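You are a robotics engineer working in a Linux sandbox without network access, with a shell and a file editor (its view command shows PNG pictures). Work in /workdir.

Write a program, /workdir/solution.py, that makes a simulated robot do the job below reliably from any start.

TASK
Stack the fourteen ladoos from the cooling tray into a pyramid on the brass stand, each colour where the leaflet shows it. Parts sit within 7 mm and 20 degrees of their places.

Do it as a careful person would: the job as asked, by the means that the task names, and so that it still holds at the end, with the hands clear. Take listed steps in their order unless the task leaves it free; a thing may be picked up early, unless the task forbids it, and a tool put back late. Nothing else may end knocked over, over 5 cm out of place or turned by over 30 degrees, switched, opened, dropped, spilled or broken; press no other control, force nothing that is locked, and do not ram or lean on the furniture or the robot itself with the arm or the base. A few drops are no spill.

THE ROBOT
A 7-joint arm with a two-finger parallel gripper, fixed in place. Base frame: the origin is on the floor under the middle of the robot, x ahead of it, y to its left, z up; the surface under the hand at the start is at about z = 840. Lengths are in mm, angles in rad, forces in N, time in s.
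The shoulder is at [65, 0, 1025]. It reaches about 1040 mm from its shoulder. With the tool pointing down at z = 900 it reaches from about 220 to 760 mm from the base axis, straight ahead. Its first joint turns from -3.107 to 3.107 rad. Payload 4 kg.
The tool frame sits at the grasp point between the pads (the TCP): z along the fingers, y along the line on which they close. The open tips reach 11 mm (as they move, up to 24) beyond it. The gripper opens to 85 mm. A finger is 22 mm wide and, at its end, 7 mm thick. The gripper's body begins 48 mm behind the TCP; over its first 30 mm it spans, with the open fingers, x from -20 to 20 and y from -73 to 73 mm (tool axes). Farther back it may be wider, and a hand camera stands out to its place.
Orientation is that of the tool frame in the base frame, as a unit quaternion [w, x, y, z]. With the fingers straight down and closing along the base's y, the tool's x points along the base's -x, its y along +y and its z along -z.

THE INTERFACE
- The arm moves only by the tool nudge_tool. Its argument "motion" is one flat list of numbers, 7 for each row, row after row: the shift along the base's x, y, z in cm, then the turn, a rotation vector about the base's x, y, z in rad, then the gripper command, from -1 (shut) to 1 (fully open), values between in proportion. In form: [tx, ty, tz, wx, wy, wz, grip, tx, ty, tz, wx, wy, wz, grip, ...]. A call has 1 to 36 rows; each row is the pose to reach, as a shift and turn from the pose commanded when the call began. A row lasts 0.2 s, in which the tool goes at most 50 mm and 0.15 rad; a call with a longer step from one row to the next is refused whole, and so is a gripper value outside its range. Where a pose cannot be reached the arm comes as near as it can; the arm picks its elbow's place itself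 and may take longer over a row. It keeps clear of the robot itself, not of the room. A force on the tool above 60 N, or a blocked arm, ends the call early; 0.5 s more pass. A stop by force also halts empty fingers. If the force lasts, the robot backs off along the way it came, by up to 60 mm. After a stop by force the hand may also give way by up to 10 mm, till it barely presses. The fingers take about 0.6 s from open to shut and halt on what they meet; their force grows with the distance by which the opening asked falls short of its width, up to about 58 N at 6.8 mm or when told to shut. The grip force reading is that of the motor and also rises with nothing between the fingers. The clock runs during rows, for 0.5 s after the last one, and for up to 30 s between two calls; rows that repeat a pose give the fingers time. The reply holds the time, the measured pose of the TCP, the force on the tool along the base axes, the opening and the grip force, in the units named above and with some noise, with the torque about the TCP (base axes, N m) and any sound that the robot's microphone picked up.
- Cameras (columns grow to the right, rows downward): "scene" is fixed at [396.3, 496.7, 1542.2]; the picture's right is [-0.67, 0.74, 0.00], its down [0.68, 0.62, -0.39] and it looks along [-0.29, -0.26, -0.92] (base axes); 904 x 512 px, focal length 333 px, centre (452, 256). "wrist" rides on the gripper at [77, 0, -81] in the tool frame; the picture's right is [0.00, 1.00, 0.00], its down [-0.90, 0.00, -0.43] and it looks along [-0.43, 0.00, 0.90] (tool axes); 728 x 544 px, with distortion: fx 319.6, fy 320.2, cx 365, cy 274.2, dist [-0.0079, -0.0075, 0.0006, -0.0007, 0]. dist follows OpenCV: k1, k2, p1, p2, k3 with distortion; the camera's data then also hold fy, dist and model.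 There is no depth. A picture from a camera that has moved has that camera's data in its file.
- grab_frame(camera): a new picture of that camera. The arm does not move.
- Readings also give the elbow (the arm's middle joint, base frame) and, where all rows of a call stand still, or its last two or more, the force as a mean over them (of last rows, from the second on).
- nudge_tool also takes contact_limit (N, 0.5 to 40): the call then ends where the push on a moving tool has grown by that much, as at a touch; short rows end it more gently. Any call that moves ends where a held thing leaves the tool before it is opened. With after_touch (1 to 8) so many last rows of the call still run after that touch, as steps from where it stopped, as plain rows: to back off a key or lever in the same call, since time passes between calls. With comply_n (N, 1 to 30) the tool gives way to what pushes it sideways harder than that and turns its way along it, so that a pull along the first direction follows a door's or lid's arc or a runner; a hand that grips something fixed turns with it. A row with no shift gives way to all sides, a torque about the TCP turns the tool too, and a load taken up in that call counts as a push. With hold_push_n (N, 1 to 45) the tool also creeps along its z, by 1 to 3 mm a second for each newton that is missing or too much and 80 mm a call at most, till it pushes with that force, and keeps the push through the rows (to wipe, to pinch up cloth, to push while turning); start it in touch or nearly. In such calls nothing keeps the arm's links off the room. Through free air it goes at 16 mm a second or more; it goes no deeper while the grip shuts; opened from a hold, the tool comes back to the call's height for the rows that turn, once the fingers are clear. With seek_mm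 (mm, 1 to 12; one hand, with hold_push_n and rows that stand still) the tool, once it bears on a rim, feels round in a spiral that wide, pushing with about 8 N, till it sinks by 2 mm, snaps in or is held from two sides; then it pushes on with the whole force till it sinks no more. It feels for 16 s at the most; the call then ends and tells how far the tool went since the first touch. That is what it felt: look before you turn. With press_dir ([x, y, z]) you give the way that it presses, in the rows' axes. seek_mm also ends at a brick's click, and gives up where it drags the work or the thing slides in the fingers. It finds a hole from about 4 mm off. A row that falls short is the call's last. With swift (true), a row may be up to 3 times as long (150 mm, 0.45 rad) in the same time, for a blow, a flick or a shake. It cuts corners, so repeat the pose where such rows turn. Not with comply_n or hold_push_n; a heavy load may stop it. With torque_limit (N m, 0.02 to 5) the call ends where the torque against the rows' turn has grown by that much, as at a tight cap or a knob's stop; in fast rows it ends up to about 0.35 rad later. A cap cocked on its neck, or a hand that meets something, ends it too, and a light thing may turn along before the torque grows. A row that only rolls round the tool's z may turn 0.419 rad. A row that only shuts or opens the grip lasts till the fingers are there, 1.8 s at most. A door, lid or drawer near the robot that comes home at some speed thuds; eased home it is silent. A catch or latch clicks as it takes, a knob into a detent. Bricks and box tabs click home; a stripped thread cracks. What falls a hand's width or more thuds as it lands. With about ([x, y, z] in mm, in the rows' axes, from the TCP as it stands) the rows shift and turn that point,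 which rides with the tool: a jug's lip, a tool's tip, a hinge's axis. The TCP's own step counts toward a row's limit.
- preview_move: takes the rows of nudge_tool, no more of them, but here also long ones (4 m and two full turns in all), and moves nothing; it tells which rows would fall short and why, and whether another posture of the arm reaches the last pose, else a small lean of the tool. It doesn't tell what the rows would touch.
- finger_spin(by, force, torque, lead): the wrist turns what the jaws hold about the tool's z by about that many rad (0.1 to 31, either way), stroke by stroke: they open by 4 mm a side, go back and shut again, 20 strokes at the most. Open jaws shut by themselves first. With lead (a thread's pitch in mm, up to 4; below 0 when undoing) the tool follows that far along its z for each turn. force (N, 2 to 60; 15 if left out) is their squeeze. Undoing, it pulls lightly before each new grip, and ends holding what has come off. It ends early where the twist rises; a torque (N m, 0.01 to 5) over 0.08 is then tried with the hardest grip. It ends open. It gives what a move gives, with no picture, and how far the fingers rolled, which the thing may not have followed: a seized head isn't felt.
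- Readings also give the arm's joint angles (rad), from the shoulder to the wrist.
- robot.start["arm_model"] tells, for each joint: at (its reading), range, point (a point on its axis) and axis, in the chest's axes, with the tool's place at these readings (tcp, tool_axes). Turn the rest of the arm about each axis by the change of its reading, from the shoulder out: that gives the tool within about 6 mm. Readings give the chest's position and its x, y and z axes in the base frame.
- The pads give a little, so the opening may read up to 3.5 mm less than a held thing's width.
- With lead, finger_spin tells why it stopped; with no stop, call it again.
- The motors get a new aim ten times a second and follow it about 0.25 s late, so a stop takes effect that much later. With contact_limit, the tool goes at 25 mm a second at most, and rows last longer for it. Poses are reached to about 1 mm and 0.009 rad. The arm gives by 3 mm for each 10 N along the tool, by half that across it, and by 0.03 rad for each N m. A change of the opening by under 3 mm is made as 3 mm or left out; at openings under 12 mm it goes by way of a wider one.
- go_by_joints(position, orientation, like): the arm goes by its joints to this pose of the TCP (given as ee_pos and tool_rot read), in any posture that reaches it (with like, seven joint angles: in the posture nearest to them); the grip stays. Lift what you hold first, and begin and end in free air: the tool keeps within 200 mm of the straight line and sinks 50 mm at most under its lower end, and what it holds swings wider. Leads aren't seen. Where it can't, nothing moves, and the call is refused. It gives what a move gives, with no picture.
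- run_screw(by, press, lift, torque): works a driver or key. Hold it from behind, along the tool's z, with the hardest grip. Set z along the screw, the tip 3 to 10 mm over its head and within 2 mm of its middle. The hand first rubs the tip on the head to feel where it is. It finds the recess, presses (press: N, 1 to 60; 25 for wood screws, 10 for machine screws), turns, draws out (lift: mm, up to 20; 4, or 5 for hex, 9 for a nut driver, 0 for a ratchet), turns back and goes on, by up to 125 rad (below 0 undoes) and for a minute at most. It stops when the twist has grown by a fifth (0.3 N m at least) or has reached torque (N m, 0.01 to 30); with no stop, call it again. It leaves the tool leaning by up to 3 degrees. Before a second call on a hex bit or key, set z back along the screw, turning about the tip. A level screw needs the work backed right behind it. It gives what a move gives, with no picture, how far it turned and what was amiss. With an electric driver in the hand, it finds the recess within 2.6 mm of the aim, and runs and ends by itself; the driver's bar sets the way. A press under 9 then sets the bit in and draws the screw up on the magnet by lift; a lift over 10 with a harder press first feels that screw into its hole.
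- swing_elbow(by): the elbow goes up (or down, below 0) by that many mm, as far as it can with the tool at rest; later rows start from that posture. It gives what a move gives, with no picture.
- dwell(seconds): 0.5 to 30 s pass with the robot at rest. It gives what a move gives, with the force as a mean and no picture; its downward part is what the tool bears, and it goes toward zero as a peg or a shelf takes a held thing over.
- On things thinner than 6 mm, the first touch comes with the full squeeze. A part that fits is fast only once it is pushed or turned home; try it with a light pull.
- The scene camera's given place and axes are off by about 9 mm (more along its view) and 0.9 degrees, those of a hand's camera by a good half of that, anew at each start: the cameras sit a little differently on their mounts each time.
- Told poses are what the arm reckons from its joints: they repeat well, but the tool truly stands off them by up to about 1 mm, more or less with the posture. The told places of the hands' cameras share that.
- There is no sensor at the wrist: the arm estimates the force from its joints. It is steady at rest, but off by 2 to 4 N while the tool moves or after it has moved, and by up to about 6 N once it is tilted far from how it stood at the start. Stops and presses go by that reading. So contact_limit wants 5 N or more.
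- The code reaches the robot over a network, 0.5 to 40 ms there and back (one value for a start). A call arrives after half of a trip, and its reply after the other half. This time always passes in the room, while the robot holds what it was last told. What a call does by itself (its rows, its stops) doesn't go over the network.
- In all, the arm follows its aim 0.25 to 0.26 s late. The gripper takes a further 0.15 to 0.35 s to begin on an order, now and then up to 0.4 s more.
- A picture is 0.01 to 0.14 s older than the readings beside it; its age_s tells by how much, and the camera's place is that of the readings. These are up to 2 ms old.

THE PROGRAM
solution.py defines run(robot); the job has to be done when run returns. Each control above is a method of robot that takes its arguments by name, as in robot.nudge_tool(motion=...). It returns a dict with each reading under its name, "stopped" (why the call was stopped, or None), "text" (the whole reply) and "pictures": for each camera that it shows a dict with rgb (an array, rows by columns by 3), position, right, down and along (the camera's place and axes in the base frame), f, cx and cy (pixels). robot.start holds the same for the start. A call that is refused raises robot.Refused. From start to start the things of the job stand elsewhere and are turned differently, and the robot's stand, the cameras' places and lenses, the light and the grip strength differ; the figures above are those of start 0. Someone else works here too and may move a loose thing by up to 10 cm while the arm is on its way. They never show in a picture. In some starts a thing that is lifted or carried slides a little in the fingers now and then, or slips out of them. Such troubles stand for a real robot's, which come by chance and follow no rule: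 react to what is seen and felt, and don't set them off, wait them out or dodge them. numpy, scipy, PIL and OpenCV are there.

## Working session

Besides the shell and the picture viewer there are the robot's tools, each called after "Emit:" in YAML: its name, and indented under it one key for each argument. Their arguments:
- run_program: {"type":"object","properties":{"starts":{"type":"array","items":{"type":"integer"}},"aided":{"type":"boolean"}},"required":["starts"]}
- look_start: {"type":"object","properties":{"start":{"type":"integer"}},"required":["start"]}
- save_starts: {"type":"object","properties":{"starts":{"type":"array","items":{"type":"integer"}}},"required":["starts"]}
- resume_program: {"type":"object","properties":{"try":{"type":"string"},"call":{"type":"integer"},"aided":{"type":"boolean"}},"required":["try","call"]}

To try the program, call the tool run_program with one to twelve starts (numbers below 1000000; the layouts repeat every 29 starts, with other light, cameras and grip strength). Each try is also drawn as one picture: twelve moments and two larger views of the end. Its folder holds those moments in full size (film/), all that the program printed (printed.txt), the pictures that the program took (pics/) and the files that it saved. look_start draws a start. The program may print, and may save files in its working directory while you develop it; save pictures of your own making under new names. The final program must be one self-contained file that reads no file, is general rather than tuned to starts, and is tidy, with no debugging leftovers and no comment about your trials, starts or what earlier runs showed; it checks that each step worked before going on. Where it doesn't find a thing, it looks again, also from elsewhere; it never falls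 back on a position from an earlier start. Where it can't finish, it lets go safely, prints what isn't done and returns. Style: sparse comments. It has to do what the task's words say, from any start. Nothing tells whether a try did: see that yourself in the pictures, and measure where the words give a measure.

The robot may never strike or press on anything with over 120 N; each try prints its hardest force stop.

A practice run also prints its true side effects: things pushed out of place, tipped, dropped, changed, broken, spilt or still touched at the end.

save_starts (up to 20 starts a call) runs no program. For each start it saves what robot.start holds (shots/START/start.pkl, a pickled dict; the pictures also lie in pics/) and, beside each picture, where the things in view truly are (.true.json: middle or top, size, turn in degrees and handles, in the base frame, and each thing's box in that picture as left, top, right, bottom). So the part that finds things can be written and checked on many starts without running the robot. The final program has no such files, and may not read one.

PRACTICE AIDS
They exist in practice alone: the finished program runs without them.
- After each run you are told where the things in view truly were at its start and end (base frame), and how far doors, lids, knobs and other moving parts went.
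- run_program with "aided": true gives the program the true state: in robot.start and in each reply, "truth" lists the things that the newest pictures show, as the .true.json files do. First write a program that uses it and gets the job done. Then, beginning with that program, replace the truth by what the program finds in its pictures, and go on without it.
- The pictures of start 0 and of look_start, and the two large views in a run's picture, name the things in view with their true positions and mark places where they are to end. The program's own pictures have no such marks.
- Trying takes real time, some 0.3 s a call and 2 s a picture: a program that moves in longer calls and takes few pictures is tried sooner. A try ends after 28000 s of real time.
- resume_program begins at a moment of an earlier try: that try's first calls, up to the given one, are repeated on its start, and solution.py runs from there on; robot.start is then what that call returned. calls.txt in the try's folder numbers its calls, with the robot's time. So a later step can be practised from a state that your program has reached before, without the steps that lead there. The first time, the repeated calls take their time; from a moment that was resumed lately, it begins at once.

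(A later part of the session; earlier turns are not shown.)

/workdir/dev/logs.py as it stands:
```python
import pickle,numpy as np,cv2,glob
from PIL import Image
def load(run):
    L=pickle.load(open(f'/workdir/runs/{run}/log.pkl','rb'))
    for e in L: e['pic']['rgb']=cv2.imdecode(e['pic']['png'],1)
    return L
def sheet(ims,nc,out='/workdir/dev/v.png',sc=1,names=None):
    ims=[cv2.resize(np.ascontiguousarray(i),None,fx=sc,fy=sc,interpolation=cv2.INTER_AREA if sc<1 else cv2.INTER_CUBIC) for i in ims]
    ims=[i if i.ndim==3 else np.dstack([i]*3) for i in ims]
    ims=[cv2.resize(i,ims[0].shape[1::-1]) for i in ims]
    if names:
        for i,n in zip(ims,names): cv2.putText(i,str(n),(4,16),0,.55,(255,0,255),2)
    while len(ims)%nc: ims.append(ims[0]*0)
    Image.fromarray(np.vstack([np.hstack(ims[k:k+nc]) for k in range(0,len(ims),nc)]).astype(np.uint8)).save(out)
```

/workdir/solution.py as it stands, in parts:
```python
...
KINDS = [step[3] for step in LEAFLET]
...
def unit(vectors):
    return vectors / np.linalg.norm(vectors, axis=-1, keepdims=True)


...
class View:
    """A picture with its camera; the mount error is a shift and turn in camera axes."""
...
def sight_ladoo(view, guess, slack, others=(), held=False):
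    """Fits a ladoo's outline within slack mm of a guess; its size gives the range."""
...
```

Emit:
run_program:
  starts: [40609,46416,52222,58026,63817,69611]

```text
start 40609: the program ran to its end; ended at 332 s after 219 calls; force stops 0; side effects: none; picture: runs/023_start40609/film.png
truly, at the start (base frame, mm): date and nut ladoo middle [381.0, 562.0, 864.0], turned 99.0 degrees; almond besan ladoo middle [328.0, 608.0, 864.0], turned -10.0 degrees; date and nut ladoo middle [426.0, 613.0, 864.0], turned 61.0 degrees; almond besan ladoo middle [298.0, 363.0, 864.0], turned -116.0 degrees; almond besan ladoo middle [373.0, 659.0, 864.0], turned 66.0 degrees; almond besan ladoo middle [193.0, 455.0, 864.0], turned 169.0 degrees; date and nut ladoo middle [246.0, 409.0, 864.0], turned -31.0 degrees; almond besan ladoo middle [291.0, 460.0, 864.0], turned 171.0 degrees; date and nut ladoo middle [336.0, 511.0, 864.0], turned 33.0 degrees; coconut rava ladoo middle [283.0, 557.0, 864.0], turned 46.0 degrees; almond besan ladoo middle [433.0, 515.0, 864.0], turned -103.0 degrees; almond besan ladoo middle [343.0, 414.0, 864.0], turned 74.0 degrees; coconut rava ladoo middle [238.0, 506.0, 864.0], turned -85.0 degrees; saffron boondi ladoo middle [388.0, 465.0, 864.0], turned 100.0 degrees; steel sugar bowl middle [608.0, 170.0, 871.0], turned -45.0 degrees; square brass sweet stand middle [459.0, 318.0, 852.0], turned -45.0 degrees
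truly, at the end (base frame, mm): date and nut ladoo middle [460.0, 254.0, 876.0], turned 99.0 degrees; almond besan ladoo middle [491.0, 318.0, 899.0], turned -16.0 degrees; date and nut ladoo middle [395.0, 318.0, 876.0], turned 15.0 degrees; almond besan ladoo middle [427.0, 318.0, 900.0], turned 20.0 degrees; almond besan ladoo middle [427.0, 286.0, 876.0], turned 171.0 degrees; date and nut ladoo middle [460.0, 383.0, 876.0], turned -57.0 degrees; almond besan ladoo middle [427.0, 350.0, 876.0], turned 168.0 degrees; date and nut ladoo middle [524.0, 318.0, 876.0], turned 3.0 degrees; coconut rava ladoo middle [459.0, 286.0, 900.0], turned 59.0 degrees; almond besan ladoo middle [491.0, 286.0, 876.0], turned -111.0 degrees; almond besan ladoo middle [491.0, 351.0, 876.0], turned 71.0 degrees; coconut rava ladoo middle [459.0, 351.0, 900.0], turned -118.0 degrees; saffron boondi ladoo middle [460.0, 318.0, 923.0], turned 99.0 degrees; square brass sweet stand middle [459.0, 318.0, 852.0], turned -45.0 degrees; steel sugar bowl middle [608.0, 170.0, 871.0], turned -45.0 degrees; long steel cooling tray middle [336.0, 511.0, 846.0], turned -41.0 degrees
The pyramid is complete.

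start 46416: the program ran to its end; ended at 341 s after 217 calls; force stops 0; side effects: none; picture: runs/023_start46416/film.png
truly, at the start (base frame, mm): date and nut ladoo middle [366.0, 639.0, 864.0], turned 91.0 degrees; almond besan ladoo middle [321.0, 692.0, 864.0], turned -19.0 degrees; date and nut ladoo middle [418.0, 683.0, 864.0], turned 52.0 degrees; almond besan ladoo middle [255.0, 454.0, 864.0], turned -125.0 degrees; almond besan ladoo middle [373.0, 736.0, 864.0], turned 57.0 degrees; almond besan ladoo middle [165.0, 561.0, 864.0], turned 161.0 degrees; date and nut ladoo middle [210.0, 507.0, 864.0], turned -39.0 degrees; almond besan ladoo middle [262.0, 551.0, 864.0], turned 163.0 degrees; date and nut ladoo middle [314.0, 595.0, 864.0], turned 25.0 degrees; coconut rava ladoo middle [269.0, 649.0, 864.0], turned 37.0 degrees; almond besan ladoo middle [411.0, 585.0, 864.0], turned -111.0 degrees; almond besan ladoo middle [307.0, 498.0, 864.0], turned 65.0 degrees; coconut rava ladoo middle [217.0, 605.0, 864.0], turned -94.0 degrees; saffron boondi ladoo middle [359.0, 541.0, 864.0], turned 92.0 degrees; steel sugar bowl middle [608.0, 240.0, 871.0], turned -45.0 degrees; steel raisin bowl middle [711.0, 81.0, 860.0], turned -45.0 degrees
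truly, at the end (base frame, mm): date and nut ladoo middle [460.0, 453.0, 876.0], turned 24.0 degrees; almond besan ladoo middle [427.0, 357.0, 876.0], turned -54.0 degrees; date and nut ladoo middle [395.0, 389.0, 876.0], turned 7.0 degrees; almond besan ladoo middle [492.0, 356.0, 876.0], turned -128.0 degrees; almond besan ladoo middle [427.0, 389.0, 900.0], turned -4.0 degrees; almond besan ladoo middle [491.0, 389.0, 899.0], turned 159.0 degrees; date and nut ladoo middle [460.0, 324.0, 876.0], turned -70.0 degrees; almond besan ladoo middle [427.0, 421.0, 876.0], turned 164.0 degrees; date and nut ladoo middle [524.0, 389.0, 876.0], turned 23.0 degrees; coconut rava ladoo middle [459.0, 421.0, 900.0], turned 24.0 degrees; almond besan ladoo middle [459.0, 389.0, 876.0], turned -112.0 degrees; almond besan ladoo middle [491.0, 422.0, 876.0], turned 67.0 degrees; coconut rava ladoo middle [459.0, 357.0, 900.0], turned -140.0 degrees; saffron boondi ladoo middle [460.0, 389.0, 923.0], turned 97.0 degrees; square brass sweet stand middle [460.0, 389.0, 852.0], turned -45.0 degrees; steel sugar bowl middle [608.0, 240.0, 871.0], turned -45.0 degrees
The pyramid is complete.

start 52222: the program ran to its end; ended at 347 s after 220 calls; force stops 0; side effects: none; picture: runs/023_start52222/film.png
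truly, at the start (base frame, mm): date and nut ladoo middle [720.0, 266.0, 864.0], turned 51.0 degrees; almond besan ladoo middle [720.0, 336.0, 864.0], turned -58.0 degrees; date and nut ladoo middle [788.0, 266.0, 864.0], turned 13.0 degrees; almond besan ladoo middle [517.0, 194.0, 864.0], turned -164.0 degrees; almond besan ladoo middle [788.0, 336.0, 864.0], turned 18.0 degrees; almond besan ladoo middle [516.0, 334.0, 864.0], turned 121.0 degrees; date and nut ladoo middle [516.0, 264.0, 864.0], turned -79.0 degrees; almond besan ladoo middle [584.0, 264.0, 864.0], turned 123.0 degrees; date and nut ladoo middle [652.0, 265.0, 864.0], turned -15.0 degrees; coconut rava ladoo middle [652.0, 335.0, 864.0], turned -2.0 degrees; almond besan ladoo middle [721.0, 196.0, 864.0], turned -151.0 degrees; almond besan ladoo middle [585.0, 194.0, 864.0], turned 26.0 degrees; coconut rava ladoo middle [584.0, 334.0, 864.0], turned -133.0 degrees; saffron boondi ladoo middle [653.0, 195.0, 864.0], turned 52.0 degrees
truly, at the end (base frame, mm): date and nut ladoo middle [554.0, -46.0, 876.0], turned 51.0 degrees; almond besan ladoo middle [623.0, -23.0, 899.0], turned -114.0 degrees; date and nut ladoo middle [554.0, 46.0, 876.0], turned -32.0 degrees; almond besan ladoo middle [577.0, 23.0, 900.0], turned 15.0 degrees; almond besan ladoo middle [554.0, 0.0, 876.0], turned -154.0 degrees; date and nut ladoo middle [646.0, 46.0, 876.0], turned -83.0 degrees; almond besan ladoo middle [600.0, 46.0, 876.0], turned 128.0 degrees; date and nut ladoo middle [646.0, -46.0, 876.0], turned -45.0 degrees; coconut rava ladoo middle [577.0, -23.0, 900.0], turned 58.0 degrees; almond besan ladoo middle [599.0, -46.0, 876.0], turned -139.0 degrees; almond besan ladoo middle [646.0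, 0.0, 876.0], turned 22.0 degrees; coconut rava ladoo middle [623.0, 23.0, 900.0], turned 121.0 degrees; saffron boondi ladoo middle [600.0, 0.0, 923.0], turned 53.0 degrees; square brass sweet stand middle [600.0, 0.0, 852.0], turned -90.0 degrees; steel sugar bowl middle [600.0, -210.0, 871.0], turned -90.0 degrees; long steel cooling tray middle [652.0, 265.0, 846.0], turned -89.0 degrees
The pyramid is complete.

start 58026: the program ran to its end; ended at 345 s after 224 calls; force stops 0; side effects: none; picture: runs/023_start58026/film.png
truly, at the start (base frame, mm): date and nut ladoo middle [378.0, 602.0, 864.0], turned 97.0 degrees; almond besan ladoo middle [328.0, 651.0, 864.0], turned -13.0 degrees; date and nut ladoo middle [425.0, 650.0, 864.0], turned 58.0 degrees; almond besan ladoo middle [285.0, 407.0, 864.0], turned -119.0 degrees; almond besan ladoo middle [375.0, 699.0, 864.0], turned 63.0 degrees; almond besan ladoo middle [185.0, 505.0, 864.0], turned 166.0 degrees; date and nut ladoo middle [235.0, 456.0, 864.0], turned -33.0 degrees; almond besan ladoo middle [283.0, 504.0, 864.0], turned 168.0 degrees; date and nut ladoo middle [330.0, 553.0, 864.0], turned 30.0 degrees; coconut rava ladoo middle [280.0, 602.0, 864.0], turned 43.0 degrees; almond besan ladoo middle [428.0, 553.0, 864.0], turned -106.0 degrees; almond besan ladoo middle [333.0, 455.0, 864.0], turned 71.0 degrees; coconut rava ladoo middle [232.0, 553.0, 864.0], turned -88.0 degrees; saffron boondi ladoo middle [380.0, 504.0, 864.0], turned 97.0 degrees; long steel cooling tray middle [330.0, 553.0, 846.0], turned -44.0 degrees; square brass sweet stand middle [459.0, 318.0, 852.0], turned -45.0 degrees
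truly, at the end (base frame, mm): date and nut ladoo middle [460.0, 254.0, 876.0], turned 96.0 degrees; almond besan ladoo middle [491.0, 318.0, 899.0], turned -66.0 degrees; date and nut ladoo middle [395.0, 318.0, 876.0], turned 12.0 degrees; almond besan ladoo middle [427.0, 318.0, 900.0], turned 60.0 degrees; almond besan ladoo middle [427.0, 286.0, 876.0], turned -109.0 degrees; date and nut ladoo middle [524.0, 318.0, 876.0], turned -46.0 degrees; almond besan ladoo middle [427.0, 350.0, 876.0], turned 170.0 degrees; date and nut ladoo middle [459.0, 383.0, 876.0], turned 1.0 degrees; coconut rava ladoo middle [459.0, 351.0, 899.0], turned 35.0 degrees; almond besan ladoo middle [491.0, 286.0, 876.0], turned -81.0 degrees; almond besan ladoo middle [491.0, 351.0, 876.0], turned 73.0 degrees; coconut rava ladoo middle [459.0, 286.0, 900.0], turned -140.0 degrees; saffron boondi ladoo middle [459.0, 318.0, 923.0], turned 102.0 degrees; square brass sweet stand middle [459.0, 318.0, 852.0], turned -45.0 degrees; steel sugar bowl middle [608.0, 170.0, 871.0], turned -45.0 degrees; long steel cooling tray middle [330.0, 553.0, 846.0], turned -44.0 degrees
The pyramid is complete.

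start 63817: the program ran to its end; ended at 330 s after 214 calls; force stops 0; side effects: none; picture: runs/023_start63817/film.png
truly, at the start (base frame, mm): date and nut ladoo middle [705.0, 135.0, 864.0], turned 54.0 degrees; almond besan ladoo middle [700.0, 205.0, 864.0], turned -55.0 degrees; date and nut ladoo middle [773.0, 139.0, 864.0], turned 16.0 degrees; almond besan ladoo middle [505.0, 53.0, 864.0], turned -161.0 degrees; almond besan ladoo middle [768.0, 209.0, 864.0], turned 21.0 degrees; almond besan ladoo middle [497.0, 192.0, 864.0], turned 124.0 degrees; date and nut ladoo middle [501.0, 123.0, 864.0], turned -76.0 degrees; almond besan ladoo middle [569.0, 127.0, 864.0], turned 126.0 degrees; date and nut ladoo middle [637.0, 131.0, 864.0], turned -12.0 degrees; coconut rava ladoo middle [633.0, 201.0, 864.0], turned 0.0 degrees; almond besan ladoo middle [709.0, 65.0, 864.0], turned -148.0 degrees; almond besan ladoo middle [573.0, 57.0, 864.0], turned 29.0 degrees; coconut rava ladoo middle [565.0, 197.0, 864.0], turned -130.0 degrees; saffron boondi ladoo middle [641.0, 61.0, 864.0], turned 55.0 degrees; steel sugar bowl middle [550.0, -310.0, 871.0], turned -90.0 degrees; square brass sweet stand middle [550.0, -100.0, 852.0], turned -90.0 degrees
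truly, at the end (base frame, mm): date and nut ladoo middle [504.0, -146.0, 876.0], turned 54.0 degrees; almond besan ladoo middle [572.0, -123.0, 899.0], turned -93.0 degrees; date and nut ladoo middle [504.0, -54.0, 876.0], turned -45.0 degrees; almond besan ladoo middle [549.0, -100.0, 876.0], turned -163.0 degrees; almond besan ladoo middle [527.0, -77.0, 900.0], turned 37.0 degrees; almond besan ladoo middle [504.0, -100.0, 876.0], turned 125.0 degrees; date and nut ladoo middle [596.0, -146.0, 876.0], turned -95.0 degrees; almond besan ladoo middle [549.0, -146.0, 876.0], turned 124.0 degrees; date and nut ladoo middle [596.0, -54.0, 876.0], turned -41.0 degrees; coconut rava ladoo middle [527.0, -123.0, 900.0], turned 21.0 degrees; almond besan ladoo middle [550.0, -54.0, 876.0], turned -140.0 degrees; almond besan ladoo middle [596.0, -100.0, 876.0], turned 26.0 degrees; coconut rava ladoo middle [573.0, -77.0, 899.0], turned -119.0 degrees; saffron boondi ladoo middle [550.0, -100.0, 923.0], turned 55.0 degrees; square brass sweet stand middle [550.0, -100.0, 852.0], turned -90.0 degrees; steel sugar bowl middle [550.0, -310.0, 871.0], turned -90.0 degrees
The pyramid is complete.

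start 69611: the program ran to its end; ended at 327 s after 213 calls; force stops 0; side effects: none; picture: runs/023_start69611/film.png
truly, at the start (base frame, mm): date and nut ladoo middle [366.0, 600.0, 864.0], turned 97.0 degrees; almond besan ladoo middle [315.0, 649.0, 864.0], turned -12.0 degrees; date and nut ladoo middle [413.0, 650.0, 864.0], turned 59.0 degrees; almond besan ladoo middle [276.0, 404.0, 864.0], turned -118.0 degrees; almond besan ladoo middle [362.0, 698.0, 864.0], turned 64.0 degrees; almond besan ladoo middle [174.0, 501.0, 864.0], turned 167.0 degrees; date and nut ladoo middle [225.0, 453.0, 864.0], turned -33.0 degrees; almond besan ladoo middle [272.0, 502.0, 864.0], turned 169.0 degrees; date and nut ladoo middle [319.0, 551.0, 864.0], turned 31.0 degrees; coconut rava ladoo middle [268.0, 599.0, 864.0], turned 43.0 degrees; almond besan ladoo middle [416.0, 552.0, 864.0], turned -105.0 degrees; almond besan ladoo middle [323.0, 454.0, 864.0], turned 72.0 degrees; coconut rava ladoo middle [221.0, 550.0, 864.0], turned -87.0 degrees; saffron boondi ladoo middle [370.0, 503.0, 864.0], turned 98.0 degrees; steel sugar bowl middle [573.0, 205.0, 871.0], turned -45.0 degrees; square brass sweet stand middle [424.0, 354.0, 852.0], turned -45.0 degrees
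truly, at the end (base frame, mm): date and nut ladoo middle [424.0, 289.0, 876.0], turned 97.0 degrees; almond besan ladoo middle [391.0, 322.0, 876.0], turned -18.0 degrees; date and nut ladoo middle [360.0, 354.0, 876.0], turned 14.0 degrees; almond besan ladoo middle [423.0, 353.0, 876.0], turned -120.0 degrees; almond besan ladoo middle [456.0, 354.0, 899.0], turned 63.0 degrees; almond besan ladoo middle [391.0, 354.0, 900.0], turned 169.0 degrees; date and nut ladoo middle [489.0, 354.0, 876.0], turned -57.0 degrees; almond besan ladoo middle [391.0, 386.0, 876.0], turned 168.0 degrees; date and nut ladoo middle [425.0, 418.0, 876.0], turned 2.0 degrees; coconut rava ladoo middle [424.0, 321.0, 900.0], turned 28.0 degrees; almond besan ladoo middle [456.0, 321.0, 876.0], turned -112.0 degrees; almond besan ladoo middle [456.0, 387.0, 876.0], turned 70.0 degrees; coconut rava ladoo middle [424.0, 386.0, 900.0], turned -123.0 degrees; saffron boondi ladoo middle [424.0, 354.0, 923.0], turned 101.0 degrees; square brass sweet stand middle [424.0, 354.0, 852.0], turned -45.0 degrees; steel sugar bowl middle [573.0, 205.0, 871.0], turned -45.0 degrees
The pyramid is complete.
```

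```bash
cd /workdir/dev && md5sum ../solution.py ../runs/02[23]_*/solution.py | awk '{print $1}' | sort | uniq -c && cat > t5.py <<'E'
import sys,glob,os,json; sys.path.insert(0,'/workdir')
from logs import *
from solution import *
ims=[];names=[]
for d in sorted(glob.glob('/workdir/runs/02[23]_*')):
    fs=sorted(glob.glob(d+'/pics/*wrist.png')); seq=[]
    for f in fs:
        p=json.load(open(f[:-3]+'json')); p['rgb']=np.array(Image.open(f).convert('RGB')); v=View(p)
        x=-0.9*v.axes[1]-0.43*v.axes[2]; z=-0.43*v.axes[1]+0.9*v.axes[2]; R=np.column_stack([unit(x),v.axes[0],unit(z)]); tcp=v.at-R@[77,0,-81]
        l=sight_ladoo(v,sight_ladoo(v,tcp+R@[0,0,15],14,held=True).centre,3,held=True); h=(l.centre-tcp)@R
        seq.append((l.kind,h) if l.outline>.55 and l.kind in KINDS and h[2]<38 else None)
    ds=[np.linalg.norm((b[1]-a[1])[[0,2]]) for a,b in zip(seq,seq[1:]) if a and b and a[0]==b[0]]
    print(os.path.basename(d),len(ds),np.round(sorted(ds)[-3:],1),'stops',sum('stop' in l for l in open(d+'/calls.txt')))
    ims.append(p['rgb'][0:300,200:530]); names.append(d.split('start')[-1])
sheet(ims,4,names=names)
E
python t5.py
```

```text
     13 1ed1ae760ef4b13a501c72ffa6966755
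022_start11607 14 [1.4 1.6 2. ] stops 0
022_start17408 14 [1.4 2.2 2.5] stops 0
022_start23212 14 [1.9 2.1 2.5] stops 0
022_start29000 14 [2.  2.  2.5] stops 0
022_start34803 14 [1.6 2.3 2.4] stops 0
022_start5805 14 [1.5 1.7 2. ] stops 0
023_start40609 14 [1.5 1.8 3.1] stops 0
023_start46416 14 [1.4 1.5 2.3] stops 0
023_start52222 14 [1.3 3.2 3.4] stops 0
023_start58026 14 [1.7 1.7 1.8] stops 0
023_start63817 14 [2.2 2.3 3.3] stops 0
023_start69611 14 [1.7 1.9 1.9] stops 0
```

View /workdir/dev/v.png

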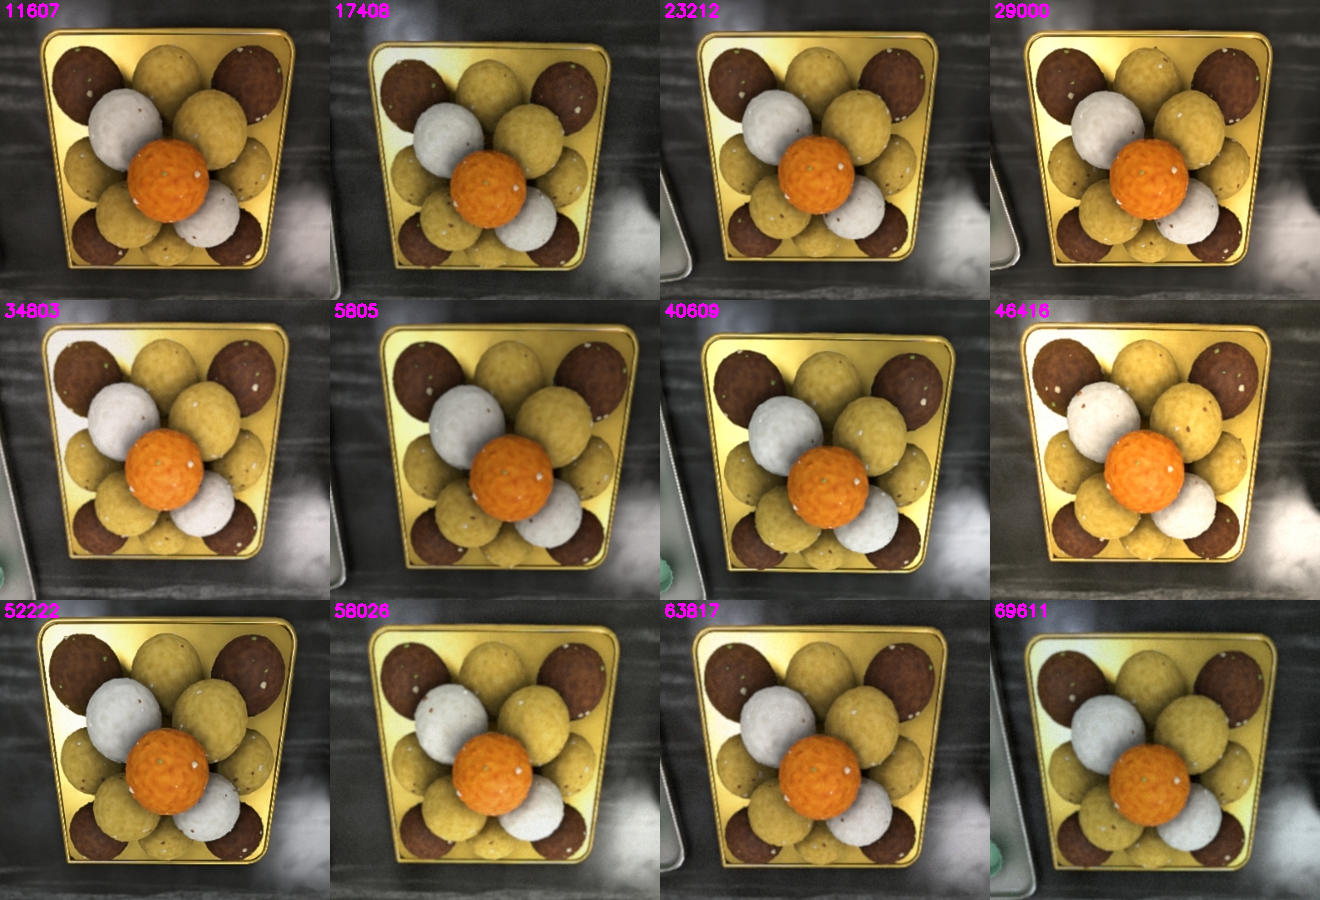

